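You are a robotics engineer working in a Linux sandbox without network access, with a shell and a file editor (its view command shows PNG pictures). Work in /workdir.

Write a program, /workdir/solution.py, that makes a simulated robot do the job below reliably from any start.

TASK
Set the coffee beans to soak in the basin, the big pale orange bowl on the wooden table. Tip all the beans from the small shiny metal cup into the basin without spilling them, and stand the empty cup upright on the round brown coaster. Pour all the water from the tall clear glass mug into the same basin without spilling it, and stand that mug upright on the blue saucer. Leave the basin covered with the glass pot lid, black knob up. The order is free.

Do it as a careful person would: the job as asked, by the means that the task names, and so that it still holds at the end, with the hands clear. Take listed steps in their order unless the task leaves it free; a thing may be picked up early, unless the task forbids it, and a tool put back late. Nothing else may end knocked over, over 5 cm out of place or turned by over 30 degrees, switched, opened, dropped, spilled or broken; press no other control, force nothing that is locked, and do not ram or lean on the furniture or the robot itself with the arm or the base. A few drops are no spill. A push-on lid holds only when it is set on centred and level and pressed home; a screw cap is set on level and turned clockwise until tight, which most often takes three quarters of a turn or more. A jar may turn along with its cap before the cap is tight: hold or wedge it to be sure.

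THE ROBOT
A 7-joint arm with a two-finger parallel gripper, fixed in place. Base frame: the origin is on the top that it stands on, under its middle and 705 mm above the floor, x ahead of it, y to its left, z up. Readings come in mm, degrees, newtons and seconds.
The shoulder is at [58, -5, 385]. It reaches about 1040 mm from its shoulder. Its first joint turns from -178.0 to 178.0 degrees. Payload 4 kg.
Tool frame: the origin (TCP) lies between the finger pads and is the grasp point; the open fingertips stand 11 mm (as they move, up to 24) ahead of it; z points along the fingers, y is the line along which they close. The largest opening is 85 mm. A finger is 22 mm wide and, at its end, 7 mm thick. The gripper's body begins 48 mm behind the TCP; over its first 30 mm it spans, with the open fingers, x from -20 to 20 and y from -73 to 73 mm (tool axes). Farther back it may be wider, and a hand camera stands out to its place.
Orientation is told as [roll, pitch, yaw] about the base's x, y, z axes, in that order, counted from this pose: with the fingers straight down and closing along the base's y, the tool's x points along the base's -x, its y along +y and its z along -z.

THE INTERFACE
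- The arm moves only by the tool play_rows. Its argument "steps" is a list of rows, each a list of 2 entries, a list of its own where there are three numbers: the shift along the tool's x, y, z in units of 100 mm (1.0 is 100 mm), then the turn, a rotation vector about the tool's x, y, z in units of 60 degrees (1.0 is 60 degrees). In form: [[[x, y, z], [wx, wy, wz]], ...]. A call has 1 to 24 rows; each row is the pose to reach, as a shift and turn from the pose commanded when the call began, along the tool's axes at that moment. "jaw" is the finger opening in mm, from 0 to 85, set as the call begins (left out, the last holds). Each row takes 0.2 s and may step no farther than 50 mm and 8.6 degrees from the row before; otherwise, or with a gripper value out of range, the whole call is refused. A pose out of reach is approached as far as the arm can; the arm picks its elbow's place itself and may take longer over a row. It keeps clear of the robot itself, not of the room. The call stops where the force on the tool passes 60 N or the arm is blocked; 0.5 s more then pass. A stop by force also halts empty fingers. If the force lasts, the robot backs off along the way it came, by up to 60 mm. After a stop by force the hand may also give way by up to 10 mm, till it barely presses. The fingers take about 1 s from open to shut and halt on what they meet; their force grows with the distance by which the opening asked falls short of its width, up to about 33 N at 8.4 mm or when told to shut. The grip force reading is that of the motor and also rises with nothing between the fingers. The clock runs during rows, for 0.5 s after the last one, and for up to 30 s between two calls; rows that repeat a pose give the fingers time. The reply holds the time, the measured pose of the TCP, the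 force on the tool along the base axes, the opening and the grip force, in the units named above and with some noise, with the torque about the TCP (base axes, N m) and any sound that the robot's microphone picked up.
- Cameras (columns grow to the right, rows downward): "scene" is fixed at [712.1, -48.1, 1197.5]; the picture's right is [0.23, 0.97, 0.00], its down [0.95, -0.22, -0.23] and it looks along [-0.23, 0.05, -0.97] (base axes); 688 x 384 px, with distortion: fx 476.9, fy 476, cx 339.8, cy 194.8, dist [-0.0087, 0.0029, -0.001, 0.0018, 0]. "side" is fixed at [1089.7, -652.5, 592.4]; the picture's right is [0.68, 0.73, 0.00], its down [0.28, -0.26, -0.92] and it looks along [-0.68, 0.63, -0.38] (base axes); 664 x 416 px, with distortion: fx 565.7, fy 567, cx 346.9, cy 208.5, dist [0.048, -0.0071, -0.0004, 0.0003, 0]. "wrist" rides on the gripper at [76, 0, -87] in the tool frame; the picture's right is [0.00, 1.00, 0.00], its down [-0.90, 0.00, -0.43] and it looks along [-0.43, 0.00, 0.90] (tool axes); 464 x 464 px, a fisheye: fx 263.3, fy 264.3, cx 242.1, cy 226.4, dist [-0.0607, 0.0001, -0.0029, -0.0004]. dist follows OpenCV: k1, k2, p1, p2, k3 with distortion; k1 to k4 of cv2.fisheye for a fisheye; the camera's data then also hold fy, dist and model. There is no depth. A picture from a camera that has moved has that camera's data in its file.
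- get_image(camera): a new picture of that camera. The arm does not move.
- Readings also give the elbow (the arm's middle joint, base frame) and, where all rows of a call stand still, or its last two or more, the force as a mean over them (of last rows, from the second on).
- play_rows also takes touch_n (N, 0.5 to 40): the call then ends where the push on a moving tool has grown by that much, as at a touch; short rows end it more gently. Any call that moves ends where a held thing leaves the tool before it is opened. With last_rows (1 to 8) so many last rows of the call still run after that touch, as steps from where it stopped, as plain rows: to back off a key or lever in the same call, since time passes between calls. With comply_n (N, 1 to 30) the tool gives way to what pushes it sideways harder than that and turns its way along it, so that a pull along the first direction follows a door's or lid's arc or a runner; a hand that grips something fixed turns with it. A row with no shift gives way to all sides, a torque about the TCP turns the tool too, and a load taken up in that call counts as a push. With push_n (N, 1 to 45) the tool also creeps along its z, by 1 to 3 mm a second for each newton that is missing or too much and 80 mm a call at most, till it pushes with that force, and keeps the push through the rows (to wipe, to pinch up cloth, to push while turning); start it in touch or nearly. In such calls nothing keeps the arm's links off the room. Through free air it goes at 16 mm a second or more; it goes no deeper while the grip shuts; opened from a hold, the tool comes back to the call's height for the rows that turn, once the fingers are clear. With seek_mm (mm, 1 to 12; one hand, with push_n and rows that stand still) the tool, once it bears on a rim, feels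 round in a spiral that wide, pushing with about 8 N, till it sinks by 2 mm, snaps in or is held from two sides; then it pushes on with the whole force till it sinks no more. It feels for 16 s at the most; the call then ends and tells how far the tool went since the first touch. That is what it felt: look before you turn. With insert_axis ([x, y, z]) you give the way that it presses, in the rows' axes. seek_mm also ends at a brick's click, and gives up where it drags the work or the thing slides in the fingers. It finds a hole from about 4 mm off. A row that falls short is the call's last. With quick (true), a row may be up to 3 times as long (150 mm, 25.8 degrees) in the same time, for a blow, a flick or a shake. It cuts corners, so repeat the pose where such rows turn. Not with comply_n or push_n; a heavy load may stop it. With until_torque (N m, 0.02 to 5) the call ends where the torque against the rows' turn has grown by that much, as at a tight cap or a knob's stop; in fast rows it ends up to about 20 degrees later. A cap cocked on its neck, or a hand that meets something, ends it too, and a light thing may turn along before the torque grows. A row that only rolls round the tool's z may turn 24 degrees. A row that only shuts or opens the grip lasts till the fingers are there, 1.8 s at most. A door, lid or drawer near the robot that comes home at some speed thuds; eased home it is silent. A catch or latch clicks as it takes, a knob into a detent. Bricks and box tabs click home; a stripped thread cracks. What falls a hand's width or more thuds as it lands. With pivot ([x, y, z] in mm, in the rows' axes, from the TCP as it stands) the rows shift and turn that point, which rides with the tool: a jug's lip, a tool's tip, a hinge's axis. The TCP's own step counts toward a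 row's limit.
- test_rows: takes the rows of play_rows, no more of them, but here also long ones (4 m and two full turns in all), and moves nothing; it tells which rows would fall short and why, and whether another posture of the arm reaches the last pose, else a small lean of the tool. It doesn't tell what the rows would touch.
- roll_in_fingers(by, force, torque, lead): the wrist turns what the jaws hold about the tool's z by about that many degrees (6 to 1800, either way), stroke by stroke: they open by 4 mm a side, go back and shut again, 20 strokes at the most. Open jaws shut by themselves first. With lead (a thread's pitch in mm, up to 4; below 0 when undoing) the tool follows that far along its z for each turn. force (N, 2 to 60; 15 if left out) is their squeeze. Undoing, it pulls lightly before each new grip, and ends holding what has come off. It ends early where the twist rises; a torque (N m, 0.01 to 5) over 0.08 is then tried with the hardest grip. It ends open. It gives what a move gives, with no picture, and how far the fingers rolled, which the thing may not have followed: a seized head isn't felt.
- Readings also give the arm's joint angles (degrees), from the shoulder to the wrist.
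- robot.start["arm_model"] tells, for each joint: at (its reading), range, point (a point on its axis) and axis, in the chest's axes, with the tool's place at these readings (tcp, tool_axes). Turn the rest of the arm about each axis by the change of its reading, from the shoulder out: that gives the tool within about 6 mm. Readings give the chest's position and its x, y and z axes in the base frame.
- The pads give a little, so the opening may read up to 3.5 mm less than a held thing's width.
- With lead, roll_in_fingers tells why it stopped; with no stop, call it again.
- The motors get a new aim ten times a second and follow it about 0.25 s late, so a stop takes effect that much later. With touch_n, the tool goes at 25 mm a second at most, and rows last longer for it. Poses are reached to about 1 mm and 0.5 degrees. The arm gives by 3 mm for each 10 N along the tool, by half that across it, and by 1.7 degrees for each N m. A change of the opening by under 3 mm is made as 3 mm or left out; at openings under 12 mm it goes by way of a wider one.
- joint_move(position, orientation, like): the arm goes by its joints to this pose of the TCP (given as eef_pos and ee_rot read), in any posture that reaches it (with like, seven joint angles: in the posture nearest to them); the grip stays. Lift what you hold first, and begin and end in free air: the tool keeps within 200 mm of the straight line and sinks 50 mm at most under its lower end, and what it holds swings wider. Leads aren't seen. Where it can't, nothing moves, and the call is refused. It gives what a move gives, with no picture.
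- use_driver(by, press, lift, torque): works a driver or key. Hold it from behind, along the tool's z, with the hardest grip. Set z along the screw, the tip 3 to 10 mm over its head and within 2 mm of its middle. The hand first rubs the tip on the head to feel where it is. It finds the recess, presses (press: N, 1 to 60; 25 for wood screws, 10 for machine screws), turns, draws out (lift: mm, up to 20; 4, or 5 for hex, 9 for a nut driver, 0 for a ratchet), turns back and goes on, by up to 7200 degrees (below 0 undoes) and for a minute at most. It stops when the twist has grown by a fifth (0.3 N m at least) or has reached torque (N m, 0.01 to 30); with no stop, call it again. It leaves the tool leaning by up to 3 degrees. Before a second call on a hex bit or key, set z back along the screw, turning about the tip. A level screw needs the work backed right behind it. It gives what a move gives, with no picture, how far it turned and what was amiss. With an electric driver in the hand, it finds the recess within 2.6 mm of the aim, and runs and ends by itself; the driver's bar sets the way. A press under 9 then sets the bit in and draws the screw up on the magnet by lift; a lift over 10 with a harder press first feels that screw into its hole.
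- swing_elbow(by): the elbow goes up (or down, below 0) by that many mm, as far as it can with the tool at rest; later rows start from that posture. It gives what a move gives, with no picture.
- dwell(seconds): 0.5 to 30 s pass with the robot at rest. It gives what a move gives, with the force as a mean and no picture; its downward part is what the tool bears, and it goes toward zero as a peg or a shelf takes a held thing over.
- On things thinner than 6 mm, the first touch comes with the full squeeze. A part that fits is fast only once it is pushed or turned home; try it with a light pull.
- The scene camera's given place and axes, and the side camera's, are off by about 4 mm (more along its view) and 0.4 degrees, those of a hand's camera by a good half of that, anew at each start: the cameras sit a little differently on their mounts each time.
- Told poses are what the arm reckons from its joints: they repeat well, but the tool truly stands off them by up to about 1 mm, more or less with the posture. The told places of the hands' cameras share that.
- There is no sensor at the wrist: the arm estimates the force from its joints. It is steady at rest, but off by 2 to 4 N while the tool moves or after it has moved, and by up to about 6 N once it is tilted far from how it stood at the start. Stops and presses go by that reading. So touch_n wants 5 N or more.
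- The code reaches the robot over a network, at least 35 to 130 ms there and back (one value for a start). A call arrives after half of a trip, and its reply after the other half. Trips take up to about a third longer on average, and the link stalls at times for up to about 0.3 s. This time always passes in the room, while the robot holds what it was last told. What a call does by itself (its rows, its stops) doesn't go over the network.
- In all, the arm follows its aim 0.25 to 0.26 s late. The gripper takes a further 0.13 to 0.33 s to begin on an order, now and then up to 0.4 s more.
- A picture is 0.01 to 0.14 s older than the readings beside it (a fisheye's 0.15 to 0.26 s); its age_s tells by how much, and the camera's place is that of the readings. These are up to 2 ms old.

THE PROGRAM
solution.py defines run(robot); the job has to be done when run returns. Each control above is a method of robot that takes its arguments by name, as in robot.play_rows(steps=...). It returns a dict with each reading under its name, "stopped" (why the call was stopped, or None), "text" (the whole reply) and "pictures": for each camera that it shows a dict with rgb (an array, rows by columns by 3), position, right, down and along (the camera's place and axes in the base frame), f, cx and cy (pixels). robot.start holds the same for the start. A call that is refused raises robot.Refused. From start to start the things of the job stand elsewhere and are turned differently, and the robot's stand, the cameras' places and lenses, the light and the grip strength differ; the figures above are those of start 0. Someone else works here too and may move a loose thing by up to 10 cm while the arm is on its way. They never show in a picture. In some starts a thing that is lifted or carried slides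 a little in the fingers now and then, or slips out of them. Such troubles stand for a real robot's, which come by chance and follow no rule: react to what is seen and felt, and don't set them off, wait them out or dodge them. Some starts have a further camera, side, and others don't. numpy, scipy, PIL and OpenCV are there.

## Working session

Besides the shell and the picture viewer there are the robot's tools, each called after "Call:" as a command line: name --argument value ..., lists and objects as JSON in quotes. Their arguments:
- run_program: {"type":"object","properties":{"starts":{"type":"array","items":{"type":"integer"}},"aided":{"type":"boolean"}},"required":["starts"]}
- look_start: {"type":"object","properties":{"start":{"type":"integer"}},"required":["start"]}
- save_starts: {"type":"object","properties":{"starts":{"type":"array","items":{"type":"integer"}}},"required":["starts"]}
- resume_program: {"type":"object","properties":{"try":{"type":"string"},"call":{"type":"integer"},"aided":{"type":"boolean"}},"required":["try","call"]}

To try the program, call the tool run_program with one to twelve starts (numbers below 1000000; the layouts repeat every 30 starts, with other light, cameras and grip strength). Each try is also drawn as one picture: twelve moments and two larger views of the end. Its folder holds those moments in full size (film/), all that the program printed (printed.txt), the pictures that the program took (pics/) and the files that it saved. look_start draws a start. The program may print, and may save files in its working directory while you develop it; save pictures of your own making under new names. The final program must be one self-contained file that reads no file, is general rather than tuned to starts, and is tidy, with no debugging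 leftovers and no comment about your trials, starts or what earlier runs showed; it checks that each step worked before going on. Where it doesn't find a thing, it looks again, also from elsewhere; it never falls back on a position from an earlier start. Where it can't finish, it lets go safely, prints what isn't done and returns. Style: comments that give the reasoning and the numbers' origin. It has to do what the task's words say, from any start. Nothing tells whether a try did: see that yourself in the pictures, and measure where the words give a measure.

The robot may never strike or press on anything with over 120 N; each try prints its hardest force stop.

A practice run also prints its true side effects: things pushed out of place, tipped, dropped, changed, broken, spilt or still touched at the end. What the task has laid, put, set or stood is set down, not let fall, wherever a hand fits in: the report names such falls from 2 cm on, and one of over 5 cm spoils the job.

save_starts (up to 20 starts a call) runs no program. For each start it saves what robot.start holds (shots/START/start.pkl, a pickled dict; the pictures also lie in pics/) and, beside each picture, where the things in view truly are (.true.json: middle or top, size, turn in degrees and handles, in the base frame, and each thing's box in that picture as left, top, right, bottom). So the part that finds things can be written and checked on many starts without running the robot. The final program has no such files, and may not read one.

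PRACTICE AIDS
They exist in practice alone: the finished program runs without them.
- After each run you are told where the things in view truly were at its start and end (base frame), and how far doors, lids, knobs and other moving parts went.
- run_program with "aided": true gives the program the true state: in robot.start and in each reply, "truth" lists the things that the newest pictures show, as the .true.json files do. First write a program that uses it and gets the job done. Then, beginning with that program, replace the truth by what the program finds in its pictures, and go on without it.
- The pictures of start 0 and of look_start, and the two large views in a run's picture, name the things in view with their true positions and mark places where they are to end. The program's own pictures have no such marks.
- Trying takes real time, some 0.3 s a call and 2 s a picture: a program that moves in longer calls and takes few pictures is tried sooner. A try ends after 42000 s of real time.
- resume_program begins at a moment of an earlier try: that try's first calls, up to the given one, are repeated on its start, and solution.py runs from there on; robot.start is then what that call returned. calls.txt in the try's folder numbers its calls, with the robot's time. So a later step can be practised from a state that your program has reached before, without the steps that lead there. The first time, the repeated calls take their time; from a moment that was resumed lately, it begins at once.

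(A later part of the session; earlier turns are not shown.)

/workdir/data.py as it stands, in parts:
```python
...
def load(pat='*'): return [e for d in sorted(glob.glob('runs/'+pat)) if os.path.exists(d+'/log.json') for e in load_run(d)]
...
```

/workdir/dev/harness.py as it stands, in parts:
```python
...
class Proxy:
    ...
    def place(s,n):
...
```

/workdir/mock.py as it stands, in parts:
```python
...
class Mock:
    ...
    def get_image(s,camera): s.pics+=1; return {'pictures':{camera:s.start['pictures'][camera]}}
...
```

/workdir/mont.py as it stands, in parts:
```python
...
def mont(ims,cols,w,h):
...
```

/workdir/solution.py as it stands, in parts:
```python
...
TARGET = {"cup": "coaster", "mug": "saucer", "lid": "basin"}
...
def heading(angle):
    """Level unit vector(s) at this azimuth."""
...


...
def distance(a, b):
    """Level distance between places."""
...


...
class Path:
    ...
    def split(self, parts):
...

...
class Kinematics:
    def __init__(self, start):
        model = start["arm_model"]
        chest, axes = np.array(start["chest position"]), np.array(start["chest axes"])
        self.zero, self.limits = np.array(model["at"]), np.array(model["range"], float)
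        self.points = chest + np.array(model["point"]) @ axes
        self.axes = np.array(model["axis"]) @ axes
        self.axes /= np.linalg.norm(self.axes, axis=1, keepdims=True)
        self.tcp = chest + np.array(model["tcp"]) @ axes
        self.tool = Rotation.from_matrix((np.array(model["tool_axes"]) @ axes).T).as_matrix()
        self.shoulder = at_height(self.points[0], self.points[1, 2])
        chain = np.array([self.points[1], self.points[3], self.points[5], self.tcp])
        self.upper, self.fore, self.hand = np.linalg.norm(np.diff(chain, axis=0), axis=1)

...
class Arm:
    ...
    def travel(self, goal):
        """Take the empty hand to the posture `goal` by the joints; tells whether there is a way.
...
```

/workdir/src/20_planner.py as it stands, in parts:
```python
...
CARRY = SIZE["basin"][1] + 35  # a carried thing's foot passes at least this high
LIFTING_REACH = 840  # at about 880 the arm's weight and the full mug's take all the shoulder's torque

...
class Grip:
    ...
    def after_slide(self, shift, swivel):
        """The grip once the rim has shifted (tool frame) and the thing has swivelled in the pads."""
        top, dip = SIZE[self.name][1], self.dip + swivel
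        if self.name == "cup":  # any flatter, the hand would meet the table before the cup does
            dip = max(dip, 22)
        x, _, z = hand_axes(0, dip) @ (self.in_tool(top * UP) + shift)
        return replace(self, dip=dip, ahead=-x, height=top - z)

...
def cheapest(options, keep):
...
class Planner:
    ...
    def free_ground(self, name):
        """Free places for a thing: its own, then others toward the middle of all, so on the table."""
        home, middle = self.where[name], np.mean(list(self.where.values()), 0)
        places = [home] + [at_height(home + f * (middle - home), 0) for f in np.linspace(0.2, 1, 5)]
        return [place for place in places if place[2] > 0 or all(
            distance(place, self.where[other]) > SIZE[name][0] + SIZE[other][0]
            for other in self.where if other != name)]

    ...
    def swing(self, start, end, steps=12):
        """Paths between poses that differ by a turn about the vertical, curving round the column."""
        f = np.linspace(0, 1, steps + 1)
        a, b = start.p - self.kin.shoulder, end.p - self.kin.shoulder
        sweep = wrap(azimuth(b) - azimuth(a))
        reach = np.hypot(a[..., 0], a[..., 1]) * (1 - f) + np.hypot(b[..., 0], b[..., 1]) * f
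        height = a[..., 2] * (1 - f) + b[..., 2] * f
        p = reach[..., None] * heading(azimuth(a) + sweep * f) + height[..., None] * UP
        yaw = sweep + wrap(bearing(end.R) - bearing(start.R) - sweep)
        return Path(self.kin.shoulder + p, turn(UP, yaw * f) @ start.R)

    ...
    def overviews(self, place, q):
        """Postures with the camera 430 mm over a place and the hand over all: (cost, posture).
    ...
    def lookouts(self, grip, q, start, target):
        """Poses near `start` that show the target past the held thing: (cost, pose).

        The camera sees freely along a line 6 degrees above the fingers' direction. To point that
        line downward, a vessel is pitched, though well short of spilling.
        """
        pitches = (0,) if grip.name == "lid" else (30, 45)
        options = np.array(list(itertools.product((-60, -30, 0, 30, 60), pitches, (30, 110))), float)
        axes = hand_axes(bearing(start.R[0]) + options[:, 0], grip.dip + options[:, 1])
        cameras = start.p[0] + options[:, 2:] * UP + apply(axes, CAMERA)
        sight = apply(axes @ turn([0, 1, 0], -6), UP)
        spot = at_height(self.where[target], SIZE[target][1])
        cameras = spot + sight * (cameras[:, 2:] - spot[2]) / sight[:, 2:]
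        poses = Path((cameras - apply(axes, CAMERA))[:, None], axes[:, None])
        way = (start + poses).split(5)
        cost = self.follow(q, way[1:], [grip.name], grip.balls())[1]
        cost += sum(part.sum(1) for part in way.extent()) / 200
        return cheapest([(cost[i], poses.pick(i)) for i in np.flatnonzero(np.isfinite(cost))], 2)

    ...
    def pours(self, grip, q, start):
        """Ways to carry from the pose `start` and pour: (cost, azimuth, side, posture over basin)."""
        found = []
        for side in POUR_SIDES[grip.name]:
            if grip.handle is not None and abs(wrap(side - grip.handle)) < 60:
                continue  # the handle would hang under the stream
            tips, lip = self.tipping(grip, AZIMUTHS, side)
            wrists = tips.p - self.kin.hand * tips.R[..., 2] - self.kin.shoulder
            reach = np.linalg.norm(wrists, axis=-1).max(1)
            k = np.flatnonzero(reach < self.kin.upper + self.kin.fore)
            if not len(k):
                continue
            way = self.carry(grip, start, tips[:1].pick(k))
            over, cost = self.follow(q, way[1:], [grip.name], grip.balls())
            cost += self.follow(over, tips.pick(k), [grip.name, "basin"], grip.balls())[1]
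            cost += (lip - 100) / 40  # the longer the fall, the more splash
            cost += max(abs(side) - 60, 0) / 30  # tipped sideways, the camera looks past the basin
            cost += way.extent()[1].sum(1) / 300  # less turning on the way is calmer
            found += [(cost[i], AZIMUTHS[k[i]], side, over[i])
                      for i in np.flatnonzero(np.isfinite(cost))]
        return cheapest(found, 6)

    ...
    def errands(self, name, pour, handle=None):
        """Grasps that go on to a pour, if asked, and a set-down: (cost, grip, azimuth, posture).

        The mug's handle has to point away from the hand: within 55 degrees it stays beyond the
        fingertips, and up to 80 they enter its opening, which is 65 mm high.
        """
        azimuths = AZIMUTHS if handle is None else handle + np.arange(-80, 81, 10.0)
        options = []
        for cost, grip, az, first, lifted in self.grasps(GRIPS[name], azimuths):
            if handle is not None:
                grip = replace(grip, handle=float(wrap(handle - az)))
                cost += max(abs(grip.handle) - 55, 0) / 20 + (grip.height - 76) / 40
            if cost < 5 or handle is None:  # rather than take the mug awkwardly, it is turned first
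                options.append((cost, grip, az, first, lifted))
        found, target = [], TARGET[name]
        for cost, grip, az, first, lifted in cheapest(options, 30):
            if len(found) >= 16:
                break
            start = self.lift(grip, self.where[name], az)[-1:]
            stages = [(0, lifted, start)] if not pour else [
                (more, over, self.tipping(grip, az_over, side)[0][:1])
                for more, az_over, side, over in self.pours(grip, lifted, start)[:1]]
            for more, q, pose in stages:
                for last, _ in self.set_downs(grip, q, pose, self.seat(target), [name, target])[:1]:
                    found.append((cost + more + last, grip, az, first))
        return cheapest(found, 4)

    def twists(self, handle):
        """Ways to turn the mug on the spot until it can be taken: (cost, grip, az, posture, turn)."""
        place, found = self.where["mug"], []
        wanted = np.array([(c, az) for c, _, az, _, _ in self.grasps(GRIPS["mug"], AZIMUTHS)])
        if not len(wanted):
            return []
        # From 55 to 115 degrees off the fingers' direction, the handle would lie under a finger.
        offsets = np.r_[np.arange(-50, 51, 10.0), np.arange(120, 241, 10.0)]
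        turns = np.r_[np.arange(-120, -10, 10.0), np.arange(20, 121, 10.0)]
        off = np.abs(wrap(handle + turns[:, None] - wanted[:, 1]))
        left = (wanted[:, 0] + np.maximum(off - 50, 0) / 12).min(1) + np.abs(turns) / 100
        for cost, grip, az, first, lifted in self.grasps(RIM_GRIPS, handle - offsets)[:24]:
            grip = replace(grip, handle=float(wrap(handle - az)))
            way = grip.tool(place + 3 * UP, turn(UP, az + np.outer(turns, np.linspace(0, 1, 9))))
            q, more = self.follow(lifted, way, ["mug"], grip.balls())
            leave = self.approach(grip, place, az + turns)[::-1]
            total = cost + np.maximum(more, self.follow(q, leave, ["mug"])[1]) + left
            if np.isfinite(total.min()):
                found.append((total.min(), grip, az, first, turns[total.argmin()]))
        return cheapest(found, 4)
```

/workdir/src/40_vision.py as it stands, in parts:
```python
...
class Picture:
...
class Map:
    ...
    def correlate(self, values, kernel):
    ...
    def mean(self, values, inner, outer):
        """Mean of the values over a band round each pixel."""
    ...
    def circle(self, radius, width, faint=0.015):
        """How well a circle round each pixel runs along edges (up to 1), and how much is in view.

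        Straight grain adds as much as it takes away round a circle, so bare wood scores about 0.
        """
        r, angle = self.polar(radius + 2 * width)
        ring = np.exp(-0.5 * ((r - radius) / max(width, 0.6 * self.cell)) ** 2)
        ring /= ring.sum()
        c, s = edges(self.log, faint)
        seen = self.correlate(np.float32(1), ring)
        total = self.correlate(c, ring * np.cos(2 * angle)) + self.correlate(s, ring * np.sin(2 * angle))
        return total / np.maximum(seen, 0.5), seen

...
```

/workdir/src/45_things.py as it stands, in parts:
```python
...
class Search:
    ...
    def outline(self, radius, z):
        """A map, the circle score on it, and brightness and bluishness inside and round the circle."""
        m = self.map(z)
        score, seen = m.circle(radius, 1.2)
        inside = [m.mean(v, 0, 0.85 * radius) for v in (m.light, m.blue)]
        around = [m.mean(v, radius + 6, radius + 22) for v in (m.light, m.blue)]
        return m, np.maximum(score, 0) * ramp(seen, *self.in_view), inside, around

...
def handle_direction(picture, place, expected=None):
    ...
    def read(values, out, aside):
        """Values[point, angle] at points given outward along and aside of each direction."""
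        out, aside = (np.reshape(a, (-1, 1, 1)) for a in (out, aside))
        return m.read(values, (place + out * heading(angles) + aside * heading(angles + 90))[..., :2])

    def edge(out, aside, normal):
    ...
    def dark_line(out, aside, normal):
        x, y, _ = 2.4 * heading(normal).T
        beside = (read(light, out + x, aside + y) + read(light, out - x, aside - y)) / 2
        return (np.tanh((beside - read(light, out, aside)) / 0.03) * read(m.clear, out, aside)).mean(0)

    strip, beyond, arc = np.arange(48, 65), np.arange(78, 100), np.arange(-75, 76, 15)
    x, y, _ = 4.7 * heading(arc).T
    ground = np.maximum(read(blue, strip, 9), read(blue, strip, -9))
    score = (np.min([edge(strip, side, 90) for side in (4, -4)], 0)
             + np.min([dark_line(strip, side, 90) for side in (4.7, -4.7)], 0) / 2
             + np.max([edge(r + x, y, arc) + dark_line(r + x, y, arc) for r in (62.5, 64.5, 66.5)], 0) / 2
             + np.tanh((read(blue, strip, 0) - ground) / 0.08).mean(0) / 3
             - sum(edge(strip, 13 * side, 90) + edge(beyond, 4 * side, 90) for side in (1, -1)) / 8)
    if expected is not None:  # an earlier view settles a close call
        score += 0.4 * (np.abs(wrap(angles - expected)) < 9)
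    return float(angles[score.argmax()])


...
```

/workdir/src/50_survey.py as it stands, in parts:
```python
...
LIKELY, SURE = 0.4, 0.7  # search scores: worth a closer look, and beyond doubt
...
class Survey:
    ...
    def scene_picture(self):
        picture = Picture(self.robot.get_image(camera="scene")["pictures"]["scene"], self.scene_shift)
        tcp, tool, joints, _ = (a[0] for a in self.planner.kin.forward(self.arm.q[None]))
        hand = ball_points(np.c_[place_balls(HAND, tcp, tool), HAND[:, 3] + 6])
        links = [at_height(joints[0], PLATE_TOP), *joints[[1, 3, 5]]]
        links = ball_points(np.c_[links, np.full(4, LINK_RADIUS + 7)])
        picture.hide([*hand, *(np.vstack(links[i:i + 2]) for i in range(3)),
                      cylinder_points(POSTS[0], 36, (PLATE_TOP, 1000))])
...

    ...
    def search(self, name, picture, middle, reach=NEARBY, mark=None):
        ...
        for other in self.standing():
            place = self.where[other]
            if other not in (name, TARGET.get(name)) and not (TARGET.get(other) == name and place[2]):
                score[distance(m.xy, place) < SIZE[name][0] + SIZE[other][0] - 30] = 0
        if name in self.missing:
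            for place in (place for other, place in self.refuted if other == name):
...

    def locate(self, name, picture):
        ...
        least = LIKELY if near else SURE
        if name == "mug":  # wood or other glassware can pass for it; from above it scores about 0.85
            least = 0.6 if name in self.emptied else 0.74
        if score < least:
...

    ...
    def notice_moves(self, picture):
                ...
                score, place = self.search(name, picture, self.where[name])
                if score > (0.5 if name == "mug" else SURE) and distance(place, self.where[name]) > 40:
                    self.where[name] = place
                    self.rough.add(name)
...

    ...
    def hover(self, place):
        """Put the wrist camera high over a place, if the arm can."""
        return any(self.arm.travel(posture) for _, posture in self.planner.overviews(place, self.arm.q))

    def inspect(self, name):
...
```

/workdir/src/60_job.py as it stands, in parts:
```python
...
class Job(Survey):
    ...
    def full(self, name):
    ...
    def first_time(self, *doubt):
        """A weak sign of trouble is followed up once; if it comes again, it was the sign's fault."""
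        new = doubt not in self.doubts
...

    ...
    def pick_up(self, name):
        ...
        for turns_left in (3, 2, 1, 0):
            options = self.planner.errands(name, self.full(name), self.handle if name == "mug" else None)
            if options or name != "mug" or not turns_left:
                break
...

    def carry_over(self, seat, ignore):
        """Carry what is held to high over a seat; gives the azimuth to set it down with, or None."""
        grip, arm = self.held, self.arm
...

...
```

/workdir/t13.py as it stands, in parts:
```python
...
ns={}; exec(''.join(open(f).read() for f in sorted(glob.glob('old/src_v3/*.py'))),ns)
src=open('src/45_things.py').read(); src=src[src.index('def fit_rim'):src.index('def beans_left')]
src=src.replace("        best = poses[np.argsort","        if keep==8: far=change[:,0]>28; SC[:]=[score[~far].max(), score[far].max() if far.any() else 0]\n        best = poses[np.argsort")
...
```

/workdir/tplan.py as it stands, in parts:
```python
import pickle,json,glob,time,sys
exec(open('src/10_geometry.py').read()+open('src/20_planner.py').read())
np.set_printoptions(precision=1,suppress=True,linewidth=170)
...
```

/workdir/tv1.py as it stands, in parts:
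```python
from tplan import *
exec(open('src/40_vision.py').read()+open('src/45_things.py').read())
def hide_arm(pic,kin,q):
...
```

```bash
cd /workdir; python3 - <<'E'
def sub(p,a,b):
    p='src/'+p; s=open(p).read(); assert s.count(a)==1,(p,a,s.count(a)); open(p,'w').write(s.replace(a,b))
p='20_planner.py'
sub(p,'cheapest(options, 30)','cheapest(options, 60)')
sub(p,"LIFTING_REACH = 840  # at about 880 the arm's weight and the full mug's take all the shoulder's torque","LIFTING_REACH = 840  # at about 880, arm and full mug together take all the shoulder's torque")
sub(p,'"""The grip once the rim has shifted (tool frame) and the thing has swivelled in the pads."""','"""The grip once the rim has shifted (tool frame) and the thing swivelled in the pads."""')
sub(p,'"""Free places for a thing: its own, then others toward the middle of all, so on the table."""','"""Free places for a thing: its own, then some toward the others, and so on the table."""')
sub(p,'"""Paths between poses that differ by a turn about the vertical, curving round the column."""','"""Paths between poses that differ by a turn about the vertical, round the column."""')
sub(p,'''        options = np.array(list(itertools.product((-60, -30, 0, 30, 60), pitches, (30, 110))), float)
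''','''        options = np.array(list(itertools.product(range(-60, 61, 30), pitches, (30, 110))), float)
''')
sub(p,'"""Ways to carry from the pose `start` and pour: (cost, azimuth, side, posture over basin)."""','"""Ways to carry from the pose `start` and pour: (cost, azimuth, side, posture there)."""')
sub(p,'"""Ways to turn the mug on the spot until it can be taken: (cost, grip, az, posture, turn)."""','"""Ways to turn the mug on the spot so it can be taken: (cost, grip, az, posture, turn)."""')
p='40_vision.py'
sub(p,'''        total = self.correlate(c, ring * np.cos(2 * angle)) + self.correlate(s, ring * np.sin(2 * angle))
''','''        total = (self.correlate(c, ring * np.cos(2 * angle))
                 + self.correlate(s, ring * np.sin(2 * angle)))
''')
p='45_things.py'
sub(p,'"""A map, the circle score on it, and brightness and bluishness inside and round the circle."""','"""A map, its circle score, and brightness and bluishness inside and round the circle."""')
sub(p,'''        return m.read(values, (place + out * heading(angles) + aside * heading(angles + 90))[..., :2])
''','''        points = place + out * heading(angles) + aside * heading(angles + 90)
        return m.read(values, points[..., :2])
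''')
sub(p,'''        return (np.tanh((beside - read(light, out, aside)) / 0.03) * read(m.clear, out, aside)).mean(0)
''','''        darker = np.tanh((beside - read(light, out, aside)) / 0.03)
        return (darker * read(m.clear, out, aside)).mean(0)
''')
sub(p,'''    score = (np.min([edge(strip, side, 90) for side in (4, -4)], 0)
''','''    tips = [edge(r + x, y, arc) + dark_line(r + x, y, arc) for r in (62.5, 64.5, 66.5)]
    score = (np.min([edge(strip, side, 90) for side in (4, -4)], 0)
''')
sub(p,'''             + np.max([edge(r + x, y, arc) + dark_line(r + x, y, arc) for r in (62.5, 64.5, 66.5)], 0) / 2
''','''             + np.max(tips, 0) / 2
''')
p='50_survey.py'
sub(p,'''        picture = Picture(self.robot.get_image(camera="scene")["pictures"]["scene"], self.scene_shift)
''','''        data = self.robot.get_image(camera="scene")["pictures"]["scene"]
        picture = Picture(data, self.scene_shift)
''')
sub(p,'''            place = self.where[other]
            if other not in (name, TARGET.get(name)) and not (TARGET.get(other) == name and place[2]):
''','''            place = self.where[other]
            on_top = TARGET.get(other) == name and place[2] > 0
            if other not in (name, TARGET.get(name)) and not on_top:  # two things share no place
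''')
sub(p,'''        if name == "mug":  # wood or other glassware can pass for it; from above it scores about 0.85
''','''        if name == "mug":  # wood or other glass can pass for it; from above it scores about 0.85
''')
sub(p,'''                if score > (0.5 if name == "mug" else SURE) and distance(place, self.where[name]) > 40:
''','''                plain = score > (0.5 if name == "mug" else SURE)
                if plain and distance(place, self.where[name]) > 40:  # beyond this camera's error
''')
sub(p,'''        return any(self.arm.travel(posture) for _, posture in self.planner.overviews(place, self.arm.q))
''','''        options = self.planner.overviews(place, self.arm.q)
        return any(self.arm.travel(posture) for _, posture in options)
''')
p='60_job.py'
sub(p,'''"""A weak sign of trouble is followed up once; if it comes again, it was the sign's fault."""''','''"""A weak sign of trouble is followed up once; if it comes again, it is a false one."""''')
sub(p,'''            options = self.planner.errands(name, self.full(name), self.handle if name == "mug" else None)
''','''            handle = self.handle if name == "mug" else None
            options = self.planner.errands(name, self.full(name), handle)
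''')
sub(p,'"""Carry what is held to high over a seat; gives the azimuth to set it down with, or None."""','"""Carry what is held to high over a seat; gives the azimuth to set it down with, if any."""')
E
./build.sh; awk 'length>100{print FILENAME": "FNR": "length}' src/*.py; python3 - <<'E'
import ast,re,collections
s=open('/workdir/solution.py').read(); t=ast.parse(s)
names=set()
for n in ast.walk(t):
    if isinstance(n,(ast.FunctionDef,ast.ClassDef)): names.add(n.name)
    if isinstance(n,ast.Name) and isinstance(n.ctx,ast.Store): names.add(n.id)
    if isinstance(n,ast.Attribute) and isinstance(n.ctx,ast.Store): names.add(n.attr)
print([n for n in names if len(re.findall(r'\b'+n+r'\b',s))<2])
E
OMP_NUM_THREADS=1 python3 mock.py "[2,62]" coaster; (OMP_NUM_THREADS=1 timeout 400 python3 mock.py "range(0,30,2)" > o1.txt 2>&1 & OMP_NUM_THREADS=1 timeout 400 python3 mock.py "range(1,30,2)" > o2.txt 2>&1; wait); cat o1.txt o2.txt | grep -c "sim "; grep -h "Setback\|Not done\|Error" o1.txt o2.txt; grep -h sim o1.txt o2.txt | awk '{print $8}' | sort -n | tail -3
```

```text
1578 solution.py
['__len__', '__getitem__', 'run', '__add__', 'empty_cup']
== 2 coaster
Setback: the coaster has been moved.
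Setback: there is no way to the coaster with the cup as it was held.
   sim 238 calls 80 pics 41 cpu 17 {'cup': 0, 'mug': 0, 'lid': 0} {'cup': np.float64(13.0), 'mug': np.float64(12.0)} top 463
== 62 coaster
Setback: the coaster has been moved.
Setback: there is no way to the coaster with the cup as it was held.
   sim 237 calls 80 pics 41 cpu 18 {'cup': 0, 'mug': 0, 'lid': 0} {'cup': np.float64(13.0), 'mug': np.float64(12.0)} top 709
30
14
16
17
```

Call:
run_program --starts '[120,123,126,128,129,131,132,133,134,136,137,139]' --aided false

```text
start 120: the program ran to its end; ended at 240 s after 104 calls; force stops 0; side effects: none; picture: runs/015_start120/film.png
truly, at the start (base frame, mm): cup of coffee beans middle [771.0, 96.0, 35.0], turned 61.0 degrees; popcorn bowl middle [554.0, -18.0, 43.0], turned -60.0 degrees; cork coaster middle [636.0, 383.0, 3.0], turned -62.0 degrees; glass mug middle [174.0, -263.0, 75.0], turned 176.0 degrees; saucer middle [386.0, -147.0, 8.0], turned 52.0 degrees; glass pot lid middle [354.0, 141.0, 28.0], turned -135.0 degrees
truly, at the end (base frame, mm): cup of coffee beans middle [636.0, 383.0, 41.0], turned 133.0 degrees; popcorn bowl middle [554.0, -18.0, 43.0], turned -60.0 degrees; cork coaster middle [636.0, 383.0, 3.0], turned -62.0 degrees; glass mug middle [379.0, -155.0, 80.0], turned -116.0 degrees; saucer middle [386.0, -147.0, 8.0], turned 52.0 degrees; glass pot lid middle [554.0, -16.0, 114.0], turned -134.0 degrees; coffee dripper middle [757.0, 767.0, 159.0], turned -55.0 degrees; coffee pad middle [796.0, 654.0, 18.0], turned 135.0 degrees; coffee pad middle [796.0, 654.0, 6.0], turned 135.0 degrees
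truly, parts that move: coffee mill drawer slides from 0 (shut) to 75 (open) mm: 0 at the start, 0 to 0 on the way, 0 at the end

start 123: the program ran to its end; ended at 262 s after 113 calls; force stops 0; side effects: none; picture: runs/015_start123/film.png
truly, at the start (base frame, mm): cup of coffee beans middle [407.0, -69.0, 35.0], turned -138.0 degrees; popcorn bowl middle [468.0, -240.0, 43.0], turned -179.0 degrees; cork coaster middle [261.0, -139.0, 3.0], turned 161.0 degrees; glass mug middle [516.0, -743.0, 75.0], turned 19.0 degrees; saucer middle [227.0, -690.0, 8.0], turned -131.0 degrees; glass pot lid middle [150.0, -350.0, 28.0], turned -90.0 degrees
truly, at the end (base frame, mm): cup of coffee beans middle [261.0, -137.0, 41.0], turned -167.0 degrees; popcorn bowl middle [468.0, -240.0, 43.0], turned -179.0 degrees; cork coaster middle [261.0, -139.0, 3.0], turned 161.0 degrees; glass mug middle [243.0, -703.0, 80.0], turned -37.0 degrees; saucer middle [227.0, -690.0, 8.0], turned -131.0 degrees; glass pot lid middle [466.0, -240.0, 114.0], turned -91.0 degrees
Setback: the fingers missed the lid.

start 126: the program ran to its end; ended at 258 s after 113 calls; force stops 0; side effects: none; picture: runs/015_start126/film.png
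truly, at the start (base frame, mm): cup of coffee beans middle [409.0, -171.0, 35.0], turned 170.0 degrees; popcorn bowl middle [436.0, -414.0, 43.0], turned 169.0 degrees; cork coaster middle [471.0, 7.0, 3.0], turned 2.0 degrees; glass mug middle [361.0, -756.0, 75.0], turned -12.0 degrees; saucer middle [116.0, -570.0, 8.0], turned 92.0 degrees; glass pot lid middle [150.0, -350.0, 28.0], turned -90.0 degrees
truly, at the end (base frame, mm): cup of coffee beans middle [470.0, 6.0, 41.0], turned -159.0 degrees; popcorn bowl middle [436.0, -414.0, 43.0], turned 169.0 degrees; cork coaster middle [471.0, 7.0, 3.0], turned 2.0 degrees; glass mug middle [118.0, -592.0, 80.0], turned -87.0 degrees; saucer middle [116.0, -570.0, 8.0], turned 92.0 degrees; glass pot lid middle [437.0, -413.0, 114.0], turned -120.0 degrees
Setback: the lid has been moved.
Setback: the lid has been moved.

start 128: the program ran to its end; ended at 236 s after 99 calls; force stops 0; side effects: none; picture: runs/015_start128/film.png
truly, at the start (base frame, mm): cup of coffee beans middle [384.0, 344.0, 35.0], turned -168.0 degrees; popcorn bowl middle [554.0, -1.0, 43.0], turned 138.0 degrees; cork coaster middle [250.0, 216.0, 3.0], turned -87.0 degrees; glass mug middle [838.0, -135.0, 75.0], turned -136.0 degrees; saucer middle [603.0, -405.0, 8.0], turned -153.0 degrees; glass pot lid middle [354.0, -141.0, 28.0], turned -45.0 degrees
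truly, at the end (base frame, mm): cup of coffee beans middle [252.0, 214.0, 41.0], turned -138.0 degrees; popcorn bowl middle [554.0, -1.0, 43.0], turned 138.0 degrees; cork coaster middle [250.0, 216.0, 3.0], turned -87.0 degrees; glass mug middle [588.0, -409.0, 80.0], turned -169.0 degrees; saucer middle [603.0, -405.0, 8.0], turned -153.0 degrees; glass pot lid middle [553.0, -1.0, 114.0], turned -45.0 degrees

start 129: the program ran to its end; ended at 249 s after 101 calls; force stops 0; side effects: none; picture: runs/015_start129/film.png
truly, at the start (base frame, mm): cup of coffee beans middle [463.0, 28.0, 35.0], turned -31.0 degrees; popcorn bowl middle [388.0, -386.0, 43.0], turned -76.0 degrees; cork coaster middle [285.0, 80.0, 3.0], turned -160.0 degrees; glass mug middle [405.0, -663.0, 75.0], turned -32.0 degrees; saucer middle [67.0, -637.0, 8.0], turned 64.0 degrees; glass pot lid middle [150.0, -350.0, 28.0], turned -90.0 degrees
truly, at the end (base frame, mm): cup of coffee beans middle [282.0, 79.0, 41.0], turned 45.0 degrees; popcorn bowl middle [388.0, -386.0, 43.0], turned -76.0 degrees; cork coaster middle [285.0, 80.0, 3.0], turned -160.0 degrees; glass mug middle [53.0, -654.0, 80.0], turned -134.0 degrees; saucer middle [67.0, -637.0, 8.0], turned 64.0 degrees; glass pot lid middle [390.0, -385.0, 114.0], turned -90.0 degrees
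truly, parts that move: coffee mill crank turns from 0 (shut) to 360 (open) degrees: 0 at the start, 0 to 0 on the way, 0 at the end; coffee mill drawer slides from 0 (shut) to 75 (open) mm: 0 at the start, 0 to 0 on the way, 0 at the end

start 131: the program ran to its end; ended at 264 s after 116 calls; force stops 0; side effects: none; picture: runs/015_start131/film.png
truly, at the start (base frame, mm): cup of coffee beans middle [503.0, 241.0, 35.0], turned 114.0 degrees; popcorn bowl middle [615.0, -45.0, 43.0], turned 46.0 degrees; cork coaster middle [187.0, 209.0, 3.0], turned 1.0 degrees; glass mug middle [811.0, -92.0, 75.0], turned 75.0 degrees; saucer middle [624.0, -468.0, 8.0], turned -99.0 degrees; glass pot lid middle [354.0, -141.0, 28.0], turned -45.0 degrees
truly, at the end (base frame, mm): cup of coffee beans middle [184.0, 210.0, 41.0], turned -131.0 degrees; popcorn bowl middle [615.0, -45.0, 43.0], turned 46.0 degrees; cork coaster middle [187.0, 209.0, 3.0], turned 1.0 degrees; glass mug middle [642.0, -480.0, 80.0], turned -19.0 degrees; saucer middle [624.0, -468.0, 8.0], turned -99.0 degrees; glass pot lid middle [618.0, -43.0, 114.0], turned -75.0 degrees
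truly, parts that move: coffee mill drawer slides from 0 (shut) to 75 (open) mm: 0 at the start, 0 to 0 on the way, 0 at the end
Setback: a move fell short (stopped in row 15: the held thing left the tool; the commanded pose is now the measured one).

start 132: the program ran to its end; ended at 236 s after 99 calls; force stops 0; side effects: none; picture: runs/015_start132/film.png
truly, at the start (base frame, mm): cup of coffee beans middle [451.0, -163.0, 35.0], turned -13.0 degrees; popcorn bowl middle [372.0, -330.0, 43.0], turned -93.0 degrees; cork coaster middle [293.0, 163.0, 3.0], turned -138.0 degrees; glass mug middle [512.0, -723.0, 75.0], turned -39.0 degrees; saucer middle [249.0, -685.0, 8.0], turned 61.0 degrees; glass pot lid middle [150.0, -300.0, 28.0], turned -90.0 degrees
truly, at the end (base frame, mm): cup of coffee beans middle [291.0, 159.0, 41.0], turned -43.0 degrees; popcorn bowl middle [372.0, -330.0, 43.0], turned -93.0 degrees; cork coaster middle [293.0, 163.0, 3.0], turned -138.0 degrees; glass mug middle [254.0, -704.0, 80.0], turned -74.0 degrees; saucer middle [249.0, -685.0, 8.0], turned 61.0 degrees; glass pot lid middle [373.0, -328.0, 114.0], turned -90.0 degrees
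truly, parts that move: coffee mill drawer slides from 0 (shut) to 75 (open) mm: 0 at the start, 0 to 0 on the way, 0 at the end; coffee mill crank turns from 0 (shut) to 360 (open) degrees: 0 at the start, 0 to 0 on the way, 0 at the end

start 133: the program ran to its end; ended at 244 s after 102 calls; force stops 0; side effects: none; picture: runs/015_start133/film.png
truly, at the start (base frame, mm): cup of coffee beans middle [406.0, -118.0, 35.0], turned -2.0 degrees; popcorn bowl middle [434.0, -316.0, 43.0], turned -119.0 degrees; cork coaster middle [454.0, -4.0, 3.0], turned 40.0 degrees; glass mug middle [419.0, -667.0, 75.0], turned -92.0 degrees; saucer middle [123.0, -768.0, 8.0], turned -122.0 degrees; glass pot lid middle [150.0, -350.0, 28.0], turned -90.0 degrees
truly, at the end (base frame, mm): cup of coffee beans middle [455.0, -4.0, 41.0], turned 15.0 degrees; popcorn bowl middle [434.0, -316.0, 43.0], turned -119.0 degrees; cork coaster middle [454.0, -4.0, 3.0], turned 40.0 degrees; glass mug middle [114.0, -785.0, 80.0], turned -119.0 degrees; saucer middle [123.0, -768.0, 8.0], turned -122.0 degrees; glass pot lid middle [434.0, -315.0, 114.0], turned -90.0 degrees
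truly, parts that move: coffee mill drawer slides from 0 (shut) to 75 (open) mm: 0 at the start, 0 to 0 on the way, 0 at the end

start 134: the program ran to its end; ended at 267 s after 123 calls; force stops 0; side effects: none; picture: runs/015_start134/film.png
truly, at the start (base frame, mm): cup of coffee beans middle [397.0, -211.0, 35.0], turned -14.0 degrees; popcorn bowl middle [478.0, -372.0, 43.0], turned -174.0 degrees; cork coaster middle [432.0, 74.0, 3.0], turned -24.0 degrees; glass mug middle [461.0, -570.0, 75.0], turned -114.0 degrees; saucer middle [77.0, -705.0, 8.0], turned -49.0 degrees; glass pot lid middle [150.0, -350.0, 28.0], turned -90.0 degrees
truly, at the end (base frame, mm): cup of coffee beans middle [433.0, 76.0, 41.0], turned -8.0 degrees; popcorn bowl middle [478.0, -372.0, 43.0], turned -174.0 degrees; cork coaster middle [432.0, 74.0, 3.0], turned -24.0 degrees; glass mug middle [69.0, -722.0, 80.0], turned -117.0 degrees; saucer middle [77.0, -705.0, 8.0], turned -49.0 degrees; glass pot lid middle [476.0, -374.0, 114.0], turned -90.0 degrees
truly, parts that move: coffee mill drawer slides from 0 (shut) to 75 (open) mm: 0 at the start, 0 to 0 on the way, 0 at the end; coffee mill crank turns from 0 (shut) to 360 (open) degrees: 0 at the start, 0 to 0 on the way, 0 at the end
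Setback: a move fell short (stopped in row 7: the held thing left the tool; the commanded pose is now the measured one).

start 136: the program ran to its end; ended at 247 s after 113 calls; force stops 0; side effects: none; picture: runs/015_start136/film.png
truly, at the start (base frame, mm): cup of coffee beans middle [382.0, -100.0, 35.0], turned 146.0 degrees; popcorn bowl middle [446.0, -283.0, 43.0], turned -6.0 degrees; cork coaster middle [391.0, 104.0, 3.0], turned -146.0 degrees; glass mug middle [477.0, -515.0, 75.0], turned 161.0 degrees; saucer middle [59.0, -606.0, 8.0], turned 37.0 degrees; glass pot lid middle [150.0, -300.0, 28.0], turned -90.0 degrees
truly, at the end (base frame, mm): cup of coffee beans middle [392.0, 104.0, 41.0], turned 158.0 degrees; popcorn bowl middle [446.0, -283.0, 43.0], turned -6.0 degrees; cork coaster middle [391.0, 104.0, 3.0], turned -146.0 degrees; glass mug middle [52.0, -591.0, 80.0], turned 133.0 degrees; saucer middle [59.0, -606.0, 8.0], turned 37.0 degrees; glass pot lid middle [448.0, -282.0, 114.0], turned -93.0 degrees
truly, parts that move: coffee mill drawer slides from 0 (shut) to 75 (open) mm: 0 at the start, 0 to 0 on the way, 0 at the end; coffee mill crank turns from 0 (shut) to 360 (open) degrees: 0 at the start, 0 to 0 on the way, 0 at the end
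Setback: a move fell short (stopped in row 11: the held thing left the tool; the commanded pose is now the measured one).

start 137: the program ran to its end; ended at 232 s after 101 calls; force stops 0; side effects: none; picture: runs/015_start137/film.png
truly, at the start (base frame, mm): cup of coffee beans middle [319.0, 40.0, 35.0], turned 149.0 degrees; popcorn bowl middle [487.0, -287.0, 43.0], turned -78.0 degrees; cork coaster middle [466.0, 7.0, 3.0], turned 129.0 degrees; glass mug middle [389.0, -822.0, 75.0], turned -113.0 degrees; saucer middle [129.0, -676.0, 8.0], turned -169.0 degrees; glass pot lid middle [150.0, -350.0, 28.0], turned -90.0 degrees
truly, at the end (base frame, mm): cup of coffee beans middle [465.0, 11.0, 41.0], turned 101.0 degrees; popcorn bowl middle [487.0, -287.0, 43.0], turned -78.0 degrees; cork coaster middle [466.0, 7.0, 3.0], turned 129.0 degrees; glass mug middle [120.0, -693.0, 80.0], turned -126.0 degrees; saucer middle [129.0, -676.0, 8.0], turned -169.0 degrees; glass pot lid middle [487.0, -287.0, 114.0], turned -90.0 degrees
truly, parts that move: coffee mill drawer slides from 0 (shut) to 75 (open) mm: 0 at the start, 0 to 0 on the way, 0 at the end

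start 139: the program ran to its end; ended at 266 s after 117 calls; force stops 0; side effects: none; picture: runs/015_start139/film.png
truly, at the start (base frame, mm): cup of coffee beans middle [446.0, -60.0, 35.0], turned 127.0 degrees; popcorn bowl middle [459.0, -370.0, 43.0], turned 84.0 degrees; cork coaster middle [488.0, 47.0, 3.0], turned -91.0 degrees; glass mug middle [348.0, -564.0, 75.0], turned -17.0 degrees; saucer middle [414.0, -721.0, 8.0], turned 176.0 degrees; glass pot lid middle [270.0, -124.0, 28.0], turned -86.0 degrees
truly, at the end (base frame, mm): cup of coffee beans middle [487.0, 47.0, 41.0], turned 152.0 degrees; popcorn bowl middle [459.0, -370.0, 43.0], turned 84.0 degrees; cork coaster middle [488.0, 47.0, 3.0], turned -91.0 degrees; glass mug middle [419.0, -740.0, 80.0], turned -74.0 degrees; saucer middle [414.0, -721.0, 8.0], turned 176.0 degrees; glass pot lid middle [458.0, -371.0, 114.0], turned -40.0 degrees
truly, parts that move: coffee mill drawer slides from 0 (shut) to 75 (open) mm: 0 at the start, 0 to 0 on the way, 0 at the end
Setback: a move fell short (stopped in row 10: the held thing left the tool; the commanded pose is now the measured one).
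```

```bash
cd /workdir; cp solution.py old/solution_015.py; ls runs/015_start131 runs/015_start131/film; ls runs/015_start131/pics | grep png | tr '\n' ' '; cat > t16.py <<'E'
import sys,glob,json,re
exec(open('solution.py').read())
from mont import mont
# end places as reported
batch=sys.argv[1]; ims=[]
for d in sorted(glob.glob(f'runs/{batch}_*'))[int(sys.argv[2]):int(sys.argv[3])]:
    fs=sorted(glob.glob(d+'/pics/*wrist.png')); L=[json.load(open(f[:-4]+'.json')) for f in fs]
    z=np.array([l['position'][2] for l in L])
    cup=[i for i in range(len(L)) if abs(z[i]-256)<5 and L[i]['along'][2]<-.9]
    sel=[fs[cup[-1] if len(cup)==1 else cup[min(1,len(cup)-1)]] if cup else fs[0],fs[-2],fs[-1]]
    for f in sel:
        im=cv2.imread(f)[60:340,100:380]; im=cv2.resize(im,(300,300),interpolation=cv2.INTER_CUBIC); cv2.putText(im,d.split('start')[1]+' '+f.split('/')[-1][:3],(3,14),0,.5,(0,255,255),1); ims.append(im)
cv2.imwrite('v/t.png',mont(ims,6,300,300))
E
python3 t16.py 015 0 6
```

```text
runs/015_start131:
calls.txt
film
film.png
pics
printed.txt
solution.py

runs/015_start131/film:
00_0s.png
01_18s.png
02_43s.png
03_64s.png
04_82s.png
05_102s.png
06_126s.png
07_140s.png
08_170s.png
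09_201s.png
10_238s.png
11_264s.png
000_scene.png 000_side.png 000_wrist.png 001_scene.png 004_wrist.png 008_wrist.png 010_wrist.png 014_wrist.png 017_wrist.png 022_wrist.png 026_wrist.png 033_wrist.png 042_scene.png 044_wrist.png 050_wrist.png 052_wrist.png 058_wrist.png 063_wrist.png 066_wrist.png 071_wrist.png 073_wrist.png 075_scene.png 079_wrist.png 081_wrist.png 086_wrist.png 091_wrist.png 095_wrist.png 102_wrist.png 108_wrist.png 111_wrist.png 116_wrist.png 118_wrist.png 119_scene.png 122_wrist.png 124_wrist.png 129_wrist.png 132_wrist.png 134_wrist.png 140_wrist.png 142_wrist.png 143_scene.png 
```

View /workdir/v/t.png

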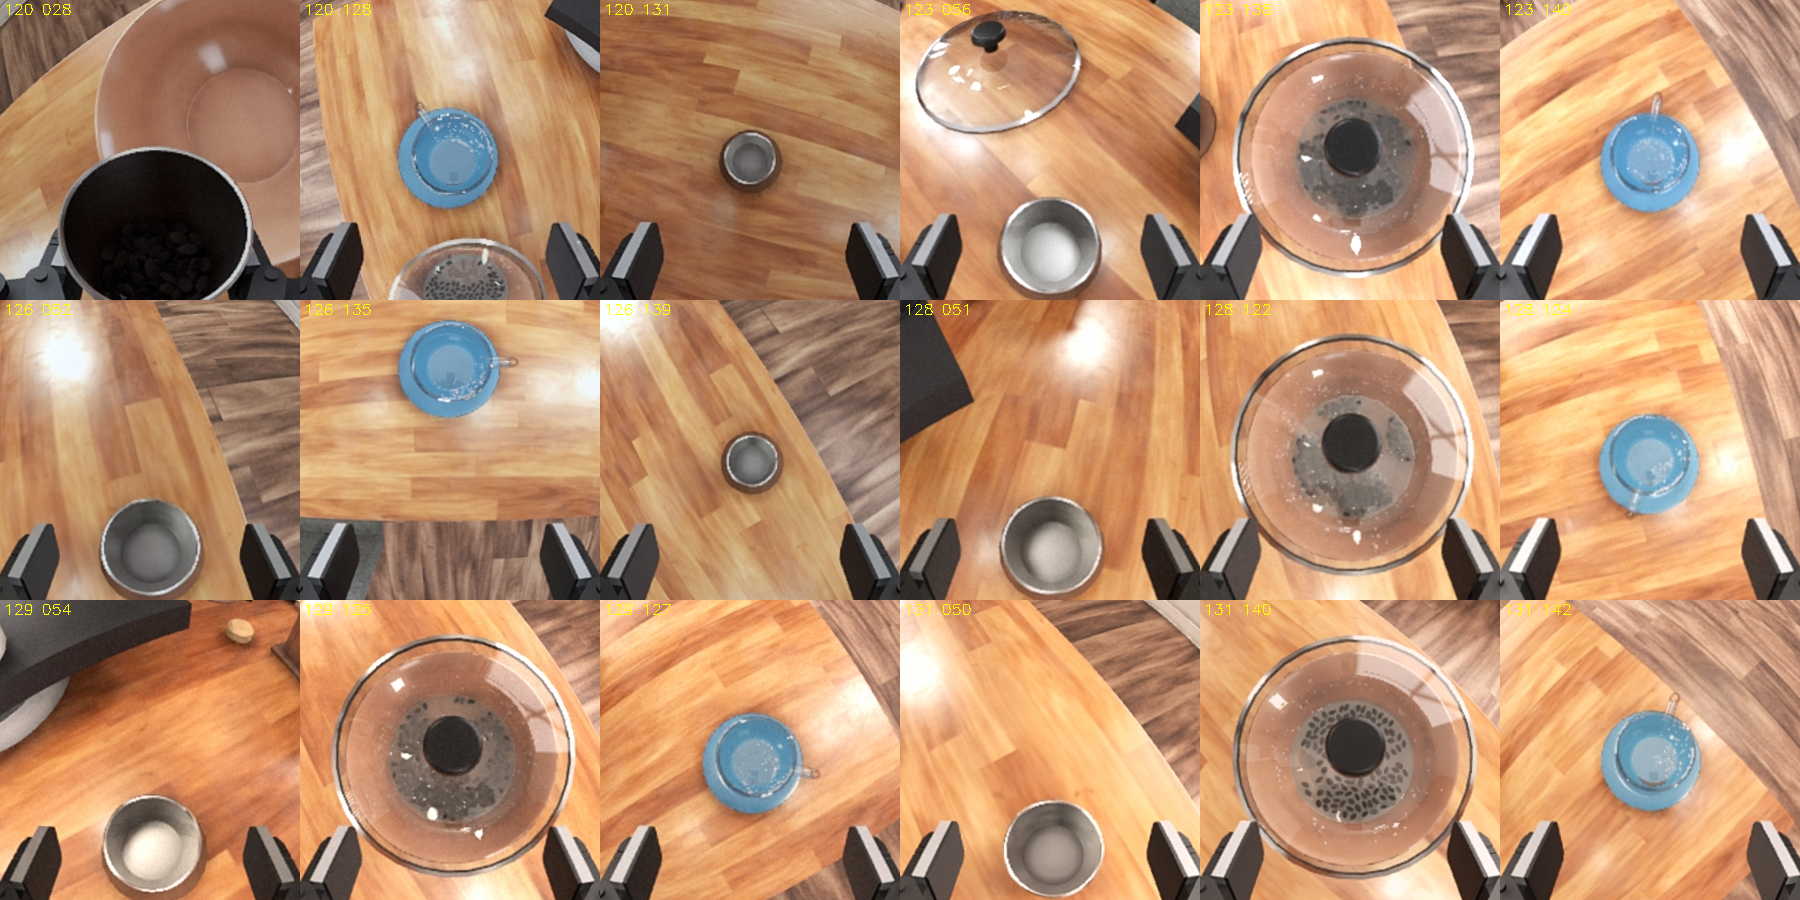

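```bash
cd /workdir; python3 t16.py 015 6 12; for s in 131 134 136 139; do echo == $s; cat runs/015_start$s/calls.txt | awk '{printf "%s:%s:%s ", $1,$2,substr($4,1,4)}'; echo; done; head -5 runs/015_start131/calls.txt
```

```text
== 131
1:0.1:get_ 2:7.8:join 3:7.8:get_ 4:18.3:join 5:20.9:join 6:21.0:get_ 7:22.6:play 8:22.7:get_ 9:26.9:play 10:29.7:play 11:29.8:get_ 12:35.7:play 13:35.9:get_ 14:36.8:test 15:40.5:play 16:43.1:play 17:43.2:get_ 18:46.4:play 19:50.3:play 20:50.4:get_ 21:55.4:play 22:59.7:play 23:64.1:play 24:66.2:dwel 25:66.2:get_ 26:71.6:play 27:71.7:test 28:75.4:play 29:77.4:play 30:80.7:play 31:82.3:play 32:82.3:get_ 33:84.2:join 34:84.2:get_ 35:88.2:join 36:91.0:join 37:96.1:join 38:96.2:get_ 39:97.8:play 40:97.9:get_ 41:102.1:play 42:104.8:play 43:109.0:play 44:109.2:get_ 45:109.9:test 46:113.5:play 47:116.2:play 48:116.3:get_ 49:119.8:play 50:121.7:play 51:121.8:get_ 52:126.0:play 53:128.5:play 54:130.7:play 55:130.8:get_ 56:132.6:play 57:132.6:get_ 58:132.7:get_ 59:140.0:join 60:143.1:join 61:143.2:get_ 62:145.3:play 63:145.3:get_ 64:149.6:play 65:152.0:play 66:156.1:play 67:156.2:get_ 68:158.3:test 69:162.4:play 70:165.2:play 71:165.3:get_ 72:169.8:play 73:173.6:play 74:173.7:get_ 75:179.6:play 76:183.5:play 77:187.5:play 78:189.5:dwel 79:189.6:get_ 80:196.5:play 81:196.6:test 82:200.9:play 83:203.5:play 84:203.5:get_ 85:208.0:play 86:210.1:play 87:210.2:get_ 88:216.0:play 89:218.4:play 90:220.6:play 91:220.6:get_ 92:223.1:play 93:223.1:get_ 94:223.2:get_ 95:228.0:join 96:231.9:join 97:231.9:get_ 98:233.2:play 99:233.3:get_ 100:237.5:play 101:240.5:play 102:244.7:play 103:244.7:get_ 104:244.8:test 105:247.6:play 106:247.7:get_ 107:248.9:play 108:249.0:get_ 109:253.0:play 110:255.7:play 111:257.9:play 112:259.1:play 113:259.1:get_ 114:263.4:join 115:263.4:get_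 116:263.6:get_ 
== 134
1:0.1:get_ 2:6.6:join 3:6.6:get_ 4:14.9:join 5:19.2:join 6:19.3:get_ 7:20.9:play 8:20.9:get_ 9:25.1:play 10:27.6:play 11:27.6:get_ 12:33.2:play 13:33.2:get_ 14:34.1:test 15:36.8:play 16:38.8:play 17:38.8:get_ 18:41.5:play 19:45.4:play 20:45.4:get_ 21:50.5:play 22:54.9:play 23:59.2:play 24:61.2:dwel 25:61.3:get_ 26:66.6:play 27:66.7:test 28:70.9:play 29:73.6:play 30:73.7:get_ 31:77.2:play 32:79.5:play 33:79.5:get_ 34:83.8:play 35:86.3:play 36:88.5:play 37:88.5:get_ 38:90.3:play 39:90.3:get_ 40:90.4:get_ 41:94.3:join 42:97.0:join 43:97.1:get_ 44:98.6:play 45:98.6:get_ 46:102.8:play 47:105.4:play 48:110.1:play 49:111.9:play 50:114.3:play 51:116.8:play 52:125.5:join 53:129.3:join 54:129.4:get_ 55:131.4:play 56:131.5:get_ 57:135.7:play 58:138.5:play 59:142.6:play 60:142.7:get_ 61:144.6:test 62:146.5:play 63:149.2:play 64:149.3:get_ 65:153.7:play 66:157.4:play 67:157.4:get_ 68:164.6:play 69:169.9:play 70:171.9:dwel 71:172.0:get_ 72:178.9:play 73:178.9:test 74:183.1:play 75:185.8:play 76:185.9:get_ 77:190.4:play 78:192.5:play 79:192.5:get_ 80:198.2:play 81:200.3:play 82:202.4:play 83:202.5:get_ 84:204.9:play 85:204.9:get_ 86:205.0:get_ 87:208.9:join 88:211.7:join 89:211.8:get_ 90:213.0:play 91:213.0:get_ 92:217.3:play 93:220.2:play 94:222.0:play 95:223.9:play 96:227.1:play 97:229.2:play 98:231.1:play 99:231.2:get_ 100:232.6:join 101:232.6:get_ 102:235.2:join 103:235.3:get_ 104:236.5:play 105:236.6:get_ 106:240.8:play 107:243.6:play 108:247.7:play 109:247.8:get_ 110:247.9:test 111:250.8:play 112:250.8:get_ 113:252.1:play 114:252.1:get_ 115:255.6:play 116:257.0:play 117:259.9:play 118:262.1:play 119:263.2:play 120:263.3:get_ 121:266.5:join 122:266.6:get_ 123:266.7:get_ 
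== 136
1:0.1:get_ 2:6.8:join 3:6.9:get_ 4:14.0:join 5:16.8:join 6:16.9:get_ 7:18.6:play 8:18.7:get_ 9:22.9:play 10:25.5:play 11:25.6:get_ 12:31.1:play 13:31.3:get_ 14:32.2:test 15:34.3:play 16:37.0:play 17:37.1:get_ 18:40.3:play 19:44.1:play 20:44.2:get_ 21:49.3:play 22:53.7:play 23:58.1:play 24:60.2:dwel 25:60.4:get_ 26:65.8:play 27:65.9:test 28:69.4:play 29:72.0:play 30:72.1:get_ 31:75.3:play 32:77.4:play 33:77.5:get_ 34:82.0:play 35:84.6:play 36:86.8:play 37:86.9:get_ 38:88.8:play 39:88.9:get_ 40:89.1:get_ 41:94.3:join 42:97.2:join 43:97.3:get_ 44:99.7:play 45:99.8:get_ 46:104.1:play 47:106.5:play 48:110.7:play 49:110.8:get_ 50:113.4:test 51:116.2:play 52:118.9:play 53:119.0:get_ 54:124.2:play 55:128.0:play 56:128.1:get_ 57:135.4:play 58:140.9:play 59:143.0:dwel 60:143.1:get_ 61:150.2:play 62:150.3:test 63:155.3:play 64:157.9:play 65:158.0:get_ 66:162.5:play 67:164.7:play 68:164.8:get_ 69:168.1:play 70:171.8:play 71:174.2:play 72:176.4:play 73:176.5:get_ 74:178.7:play 75:178.8:get_ 76:179.0:get_ 77:184.2:join 78:186.7:join 79:189.2:join 80:189.3:get_ 81:190.7:play 82:190.8:get_ 83:195.1:play 84:197.9:play 85:200.5:play 86:202.5:play 87:205.8:play 88:208.0:play 89:209.6:play 90:209.7:get_ 91:211.2:join 92:211.3:get_ 93:214.3:join 94:214.4:get_ 95:215.8:play 96:215.9:get_ 97:220.2:play 98:223.2:play 99:227.6:play 100:227.7:get_ 101:227.8:test 102:230.8:play 103:231.0:get_ 104:232.3:play 105:232.4:get_ 106:236.2:play 107:239.1:play 108:241.3:play 109:242.5:play 110:242.6:get_ 111:246.2:join 112:246.3:get_ 113:246.5:get_ 
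== 139
1:0.1:get_ 2:5.9:join 3:6.0:get_ 4:7.2:play 5:11.2:play 6:11.3:get_ 7:18.9:join 8:21.9:join 9:24.9:join 10:27.8:join 11:27.9:get_ 12:29.5:play 13:29.6:get_ 14:34.0:play 15:36.7:play 16:36.8:get_ 17:42.6:play 18:42.7:get_ 19:43.5:test 20:46.5:play 21:48.7:play 22:48.8:get_ 23:51.5:play 24:55.4:play 25:55.4:get_ 26:60.4:play 27:64.7:play 28:69.1:play 29:71.1:dwel 30:71.2:get_ 31:76.6:play 32:76.7:test 33:80.3:play 34:83.1:play 35:83.1:get_ 36:86.6:play 37:88.6:play 38:88.7:get_ 39:93.1:play 40:95.6:play 41:97.8:play 42:97.8:get_ 43:99.9:play 44:99.9:get_ 45:100.0:get_ 46:110.6:join 47:114.3:join 48:118.0:join 49:118.0:get_ 50:120.1:play 51:120.2:get_ 52:124.5:play 53:126.8:play 54:131.0:play 55:131.0:get_ 56:133.2:test 57:138.8:play 58:142.1:play 59:142.2:get_ 60:146.5:play 61:150.2:play 62:150.3:get_ 63:157.2:play 64:162.6:play 65:164.7:dwel 66:164.7:get_ 67:171.7:play 68:171.8:test 69:175.3:play 70:178.2:play 71:178.3:get_ 72:183.6:play 73:185.6:play 74:185.6:get_ 75:191.4:play 76:194.5:play 77:196.6:play 78:196.7:get_ 79:199.1:play 80:199.2:get_ 81:199.3:get_ 82:203.9:join 83:207.5:join 84:207.6:get_ 85:208.8:play 86:208.9:get_ 87:213.2:play 88:216.1:play 89:218.5:play 90:220.5:play 91:223.7:play 92:225.8:play 93:227.6:play 94:227.7:get_ 95:229.2:join 96:229.3:get_ 97:232.3:join 98:232.4:get_ 99:233.7:play 100:233.7:get_ 101:238.0:play 102:240.8:play 103:245.0:play 104:245.0:get_ 105:245.1:test 106:248.1:play 107:248.2:get_ 108:249.4:play 109:249.5:get_ 110:253.5:play 111:256.2:play 112:258.6:play 113:259.7:play 114:259.8:get_ 115:265.5:join 116:265.6:get_ 117:265.7:get_ 
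1 0.1 s get_image
2 7.8 s joint_move
3 7.8 s get_image
4 18.3 s joint_move
5 20.9 s joint_move
```

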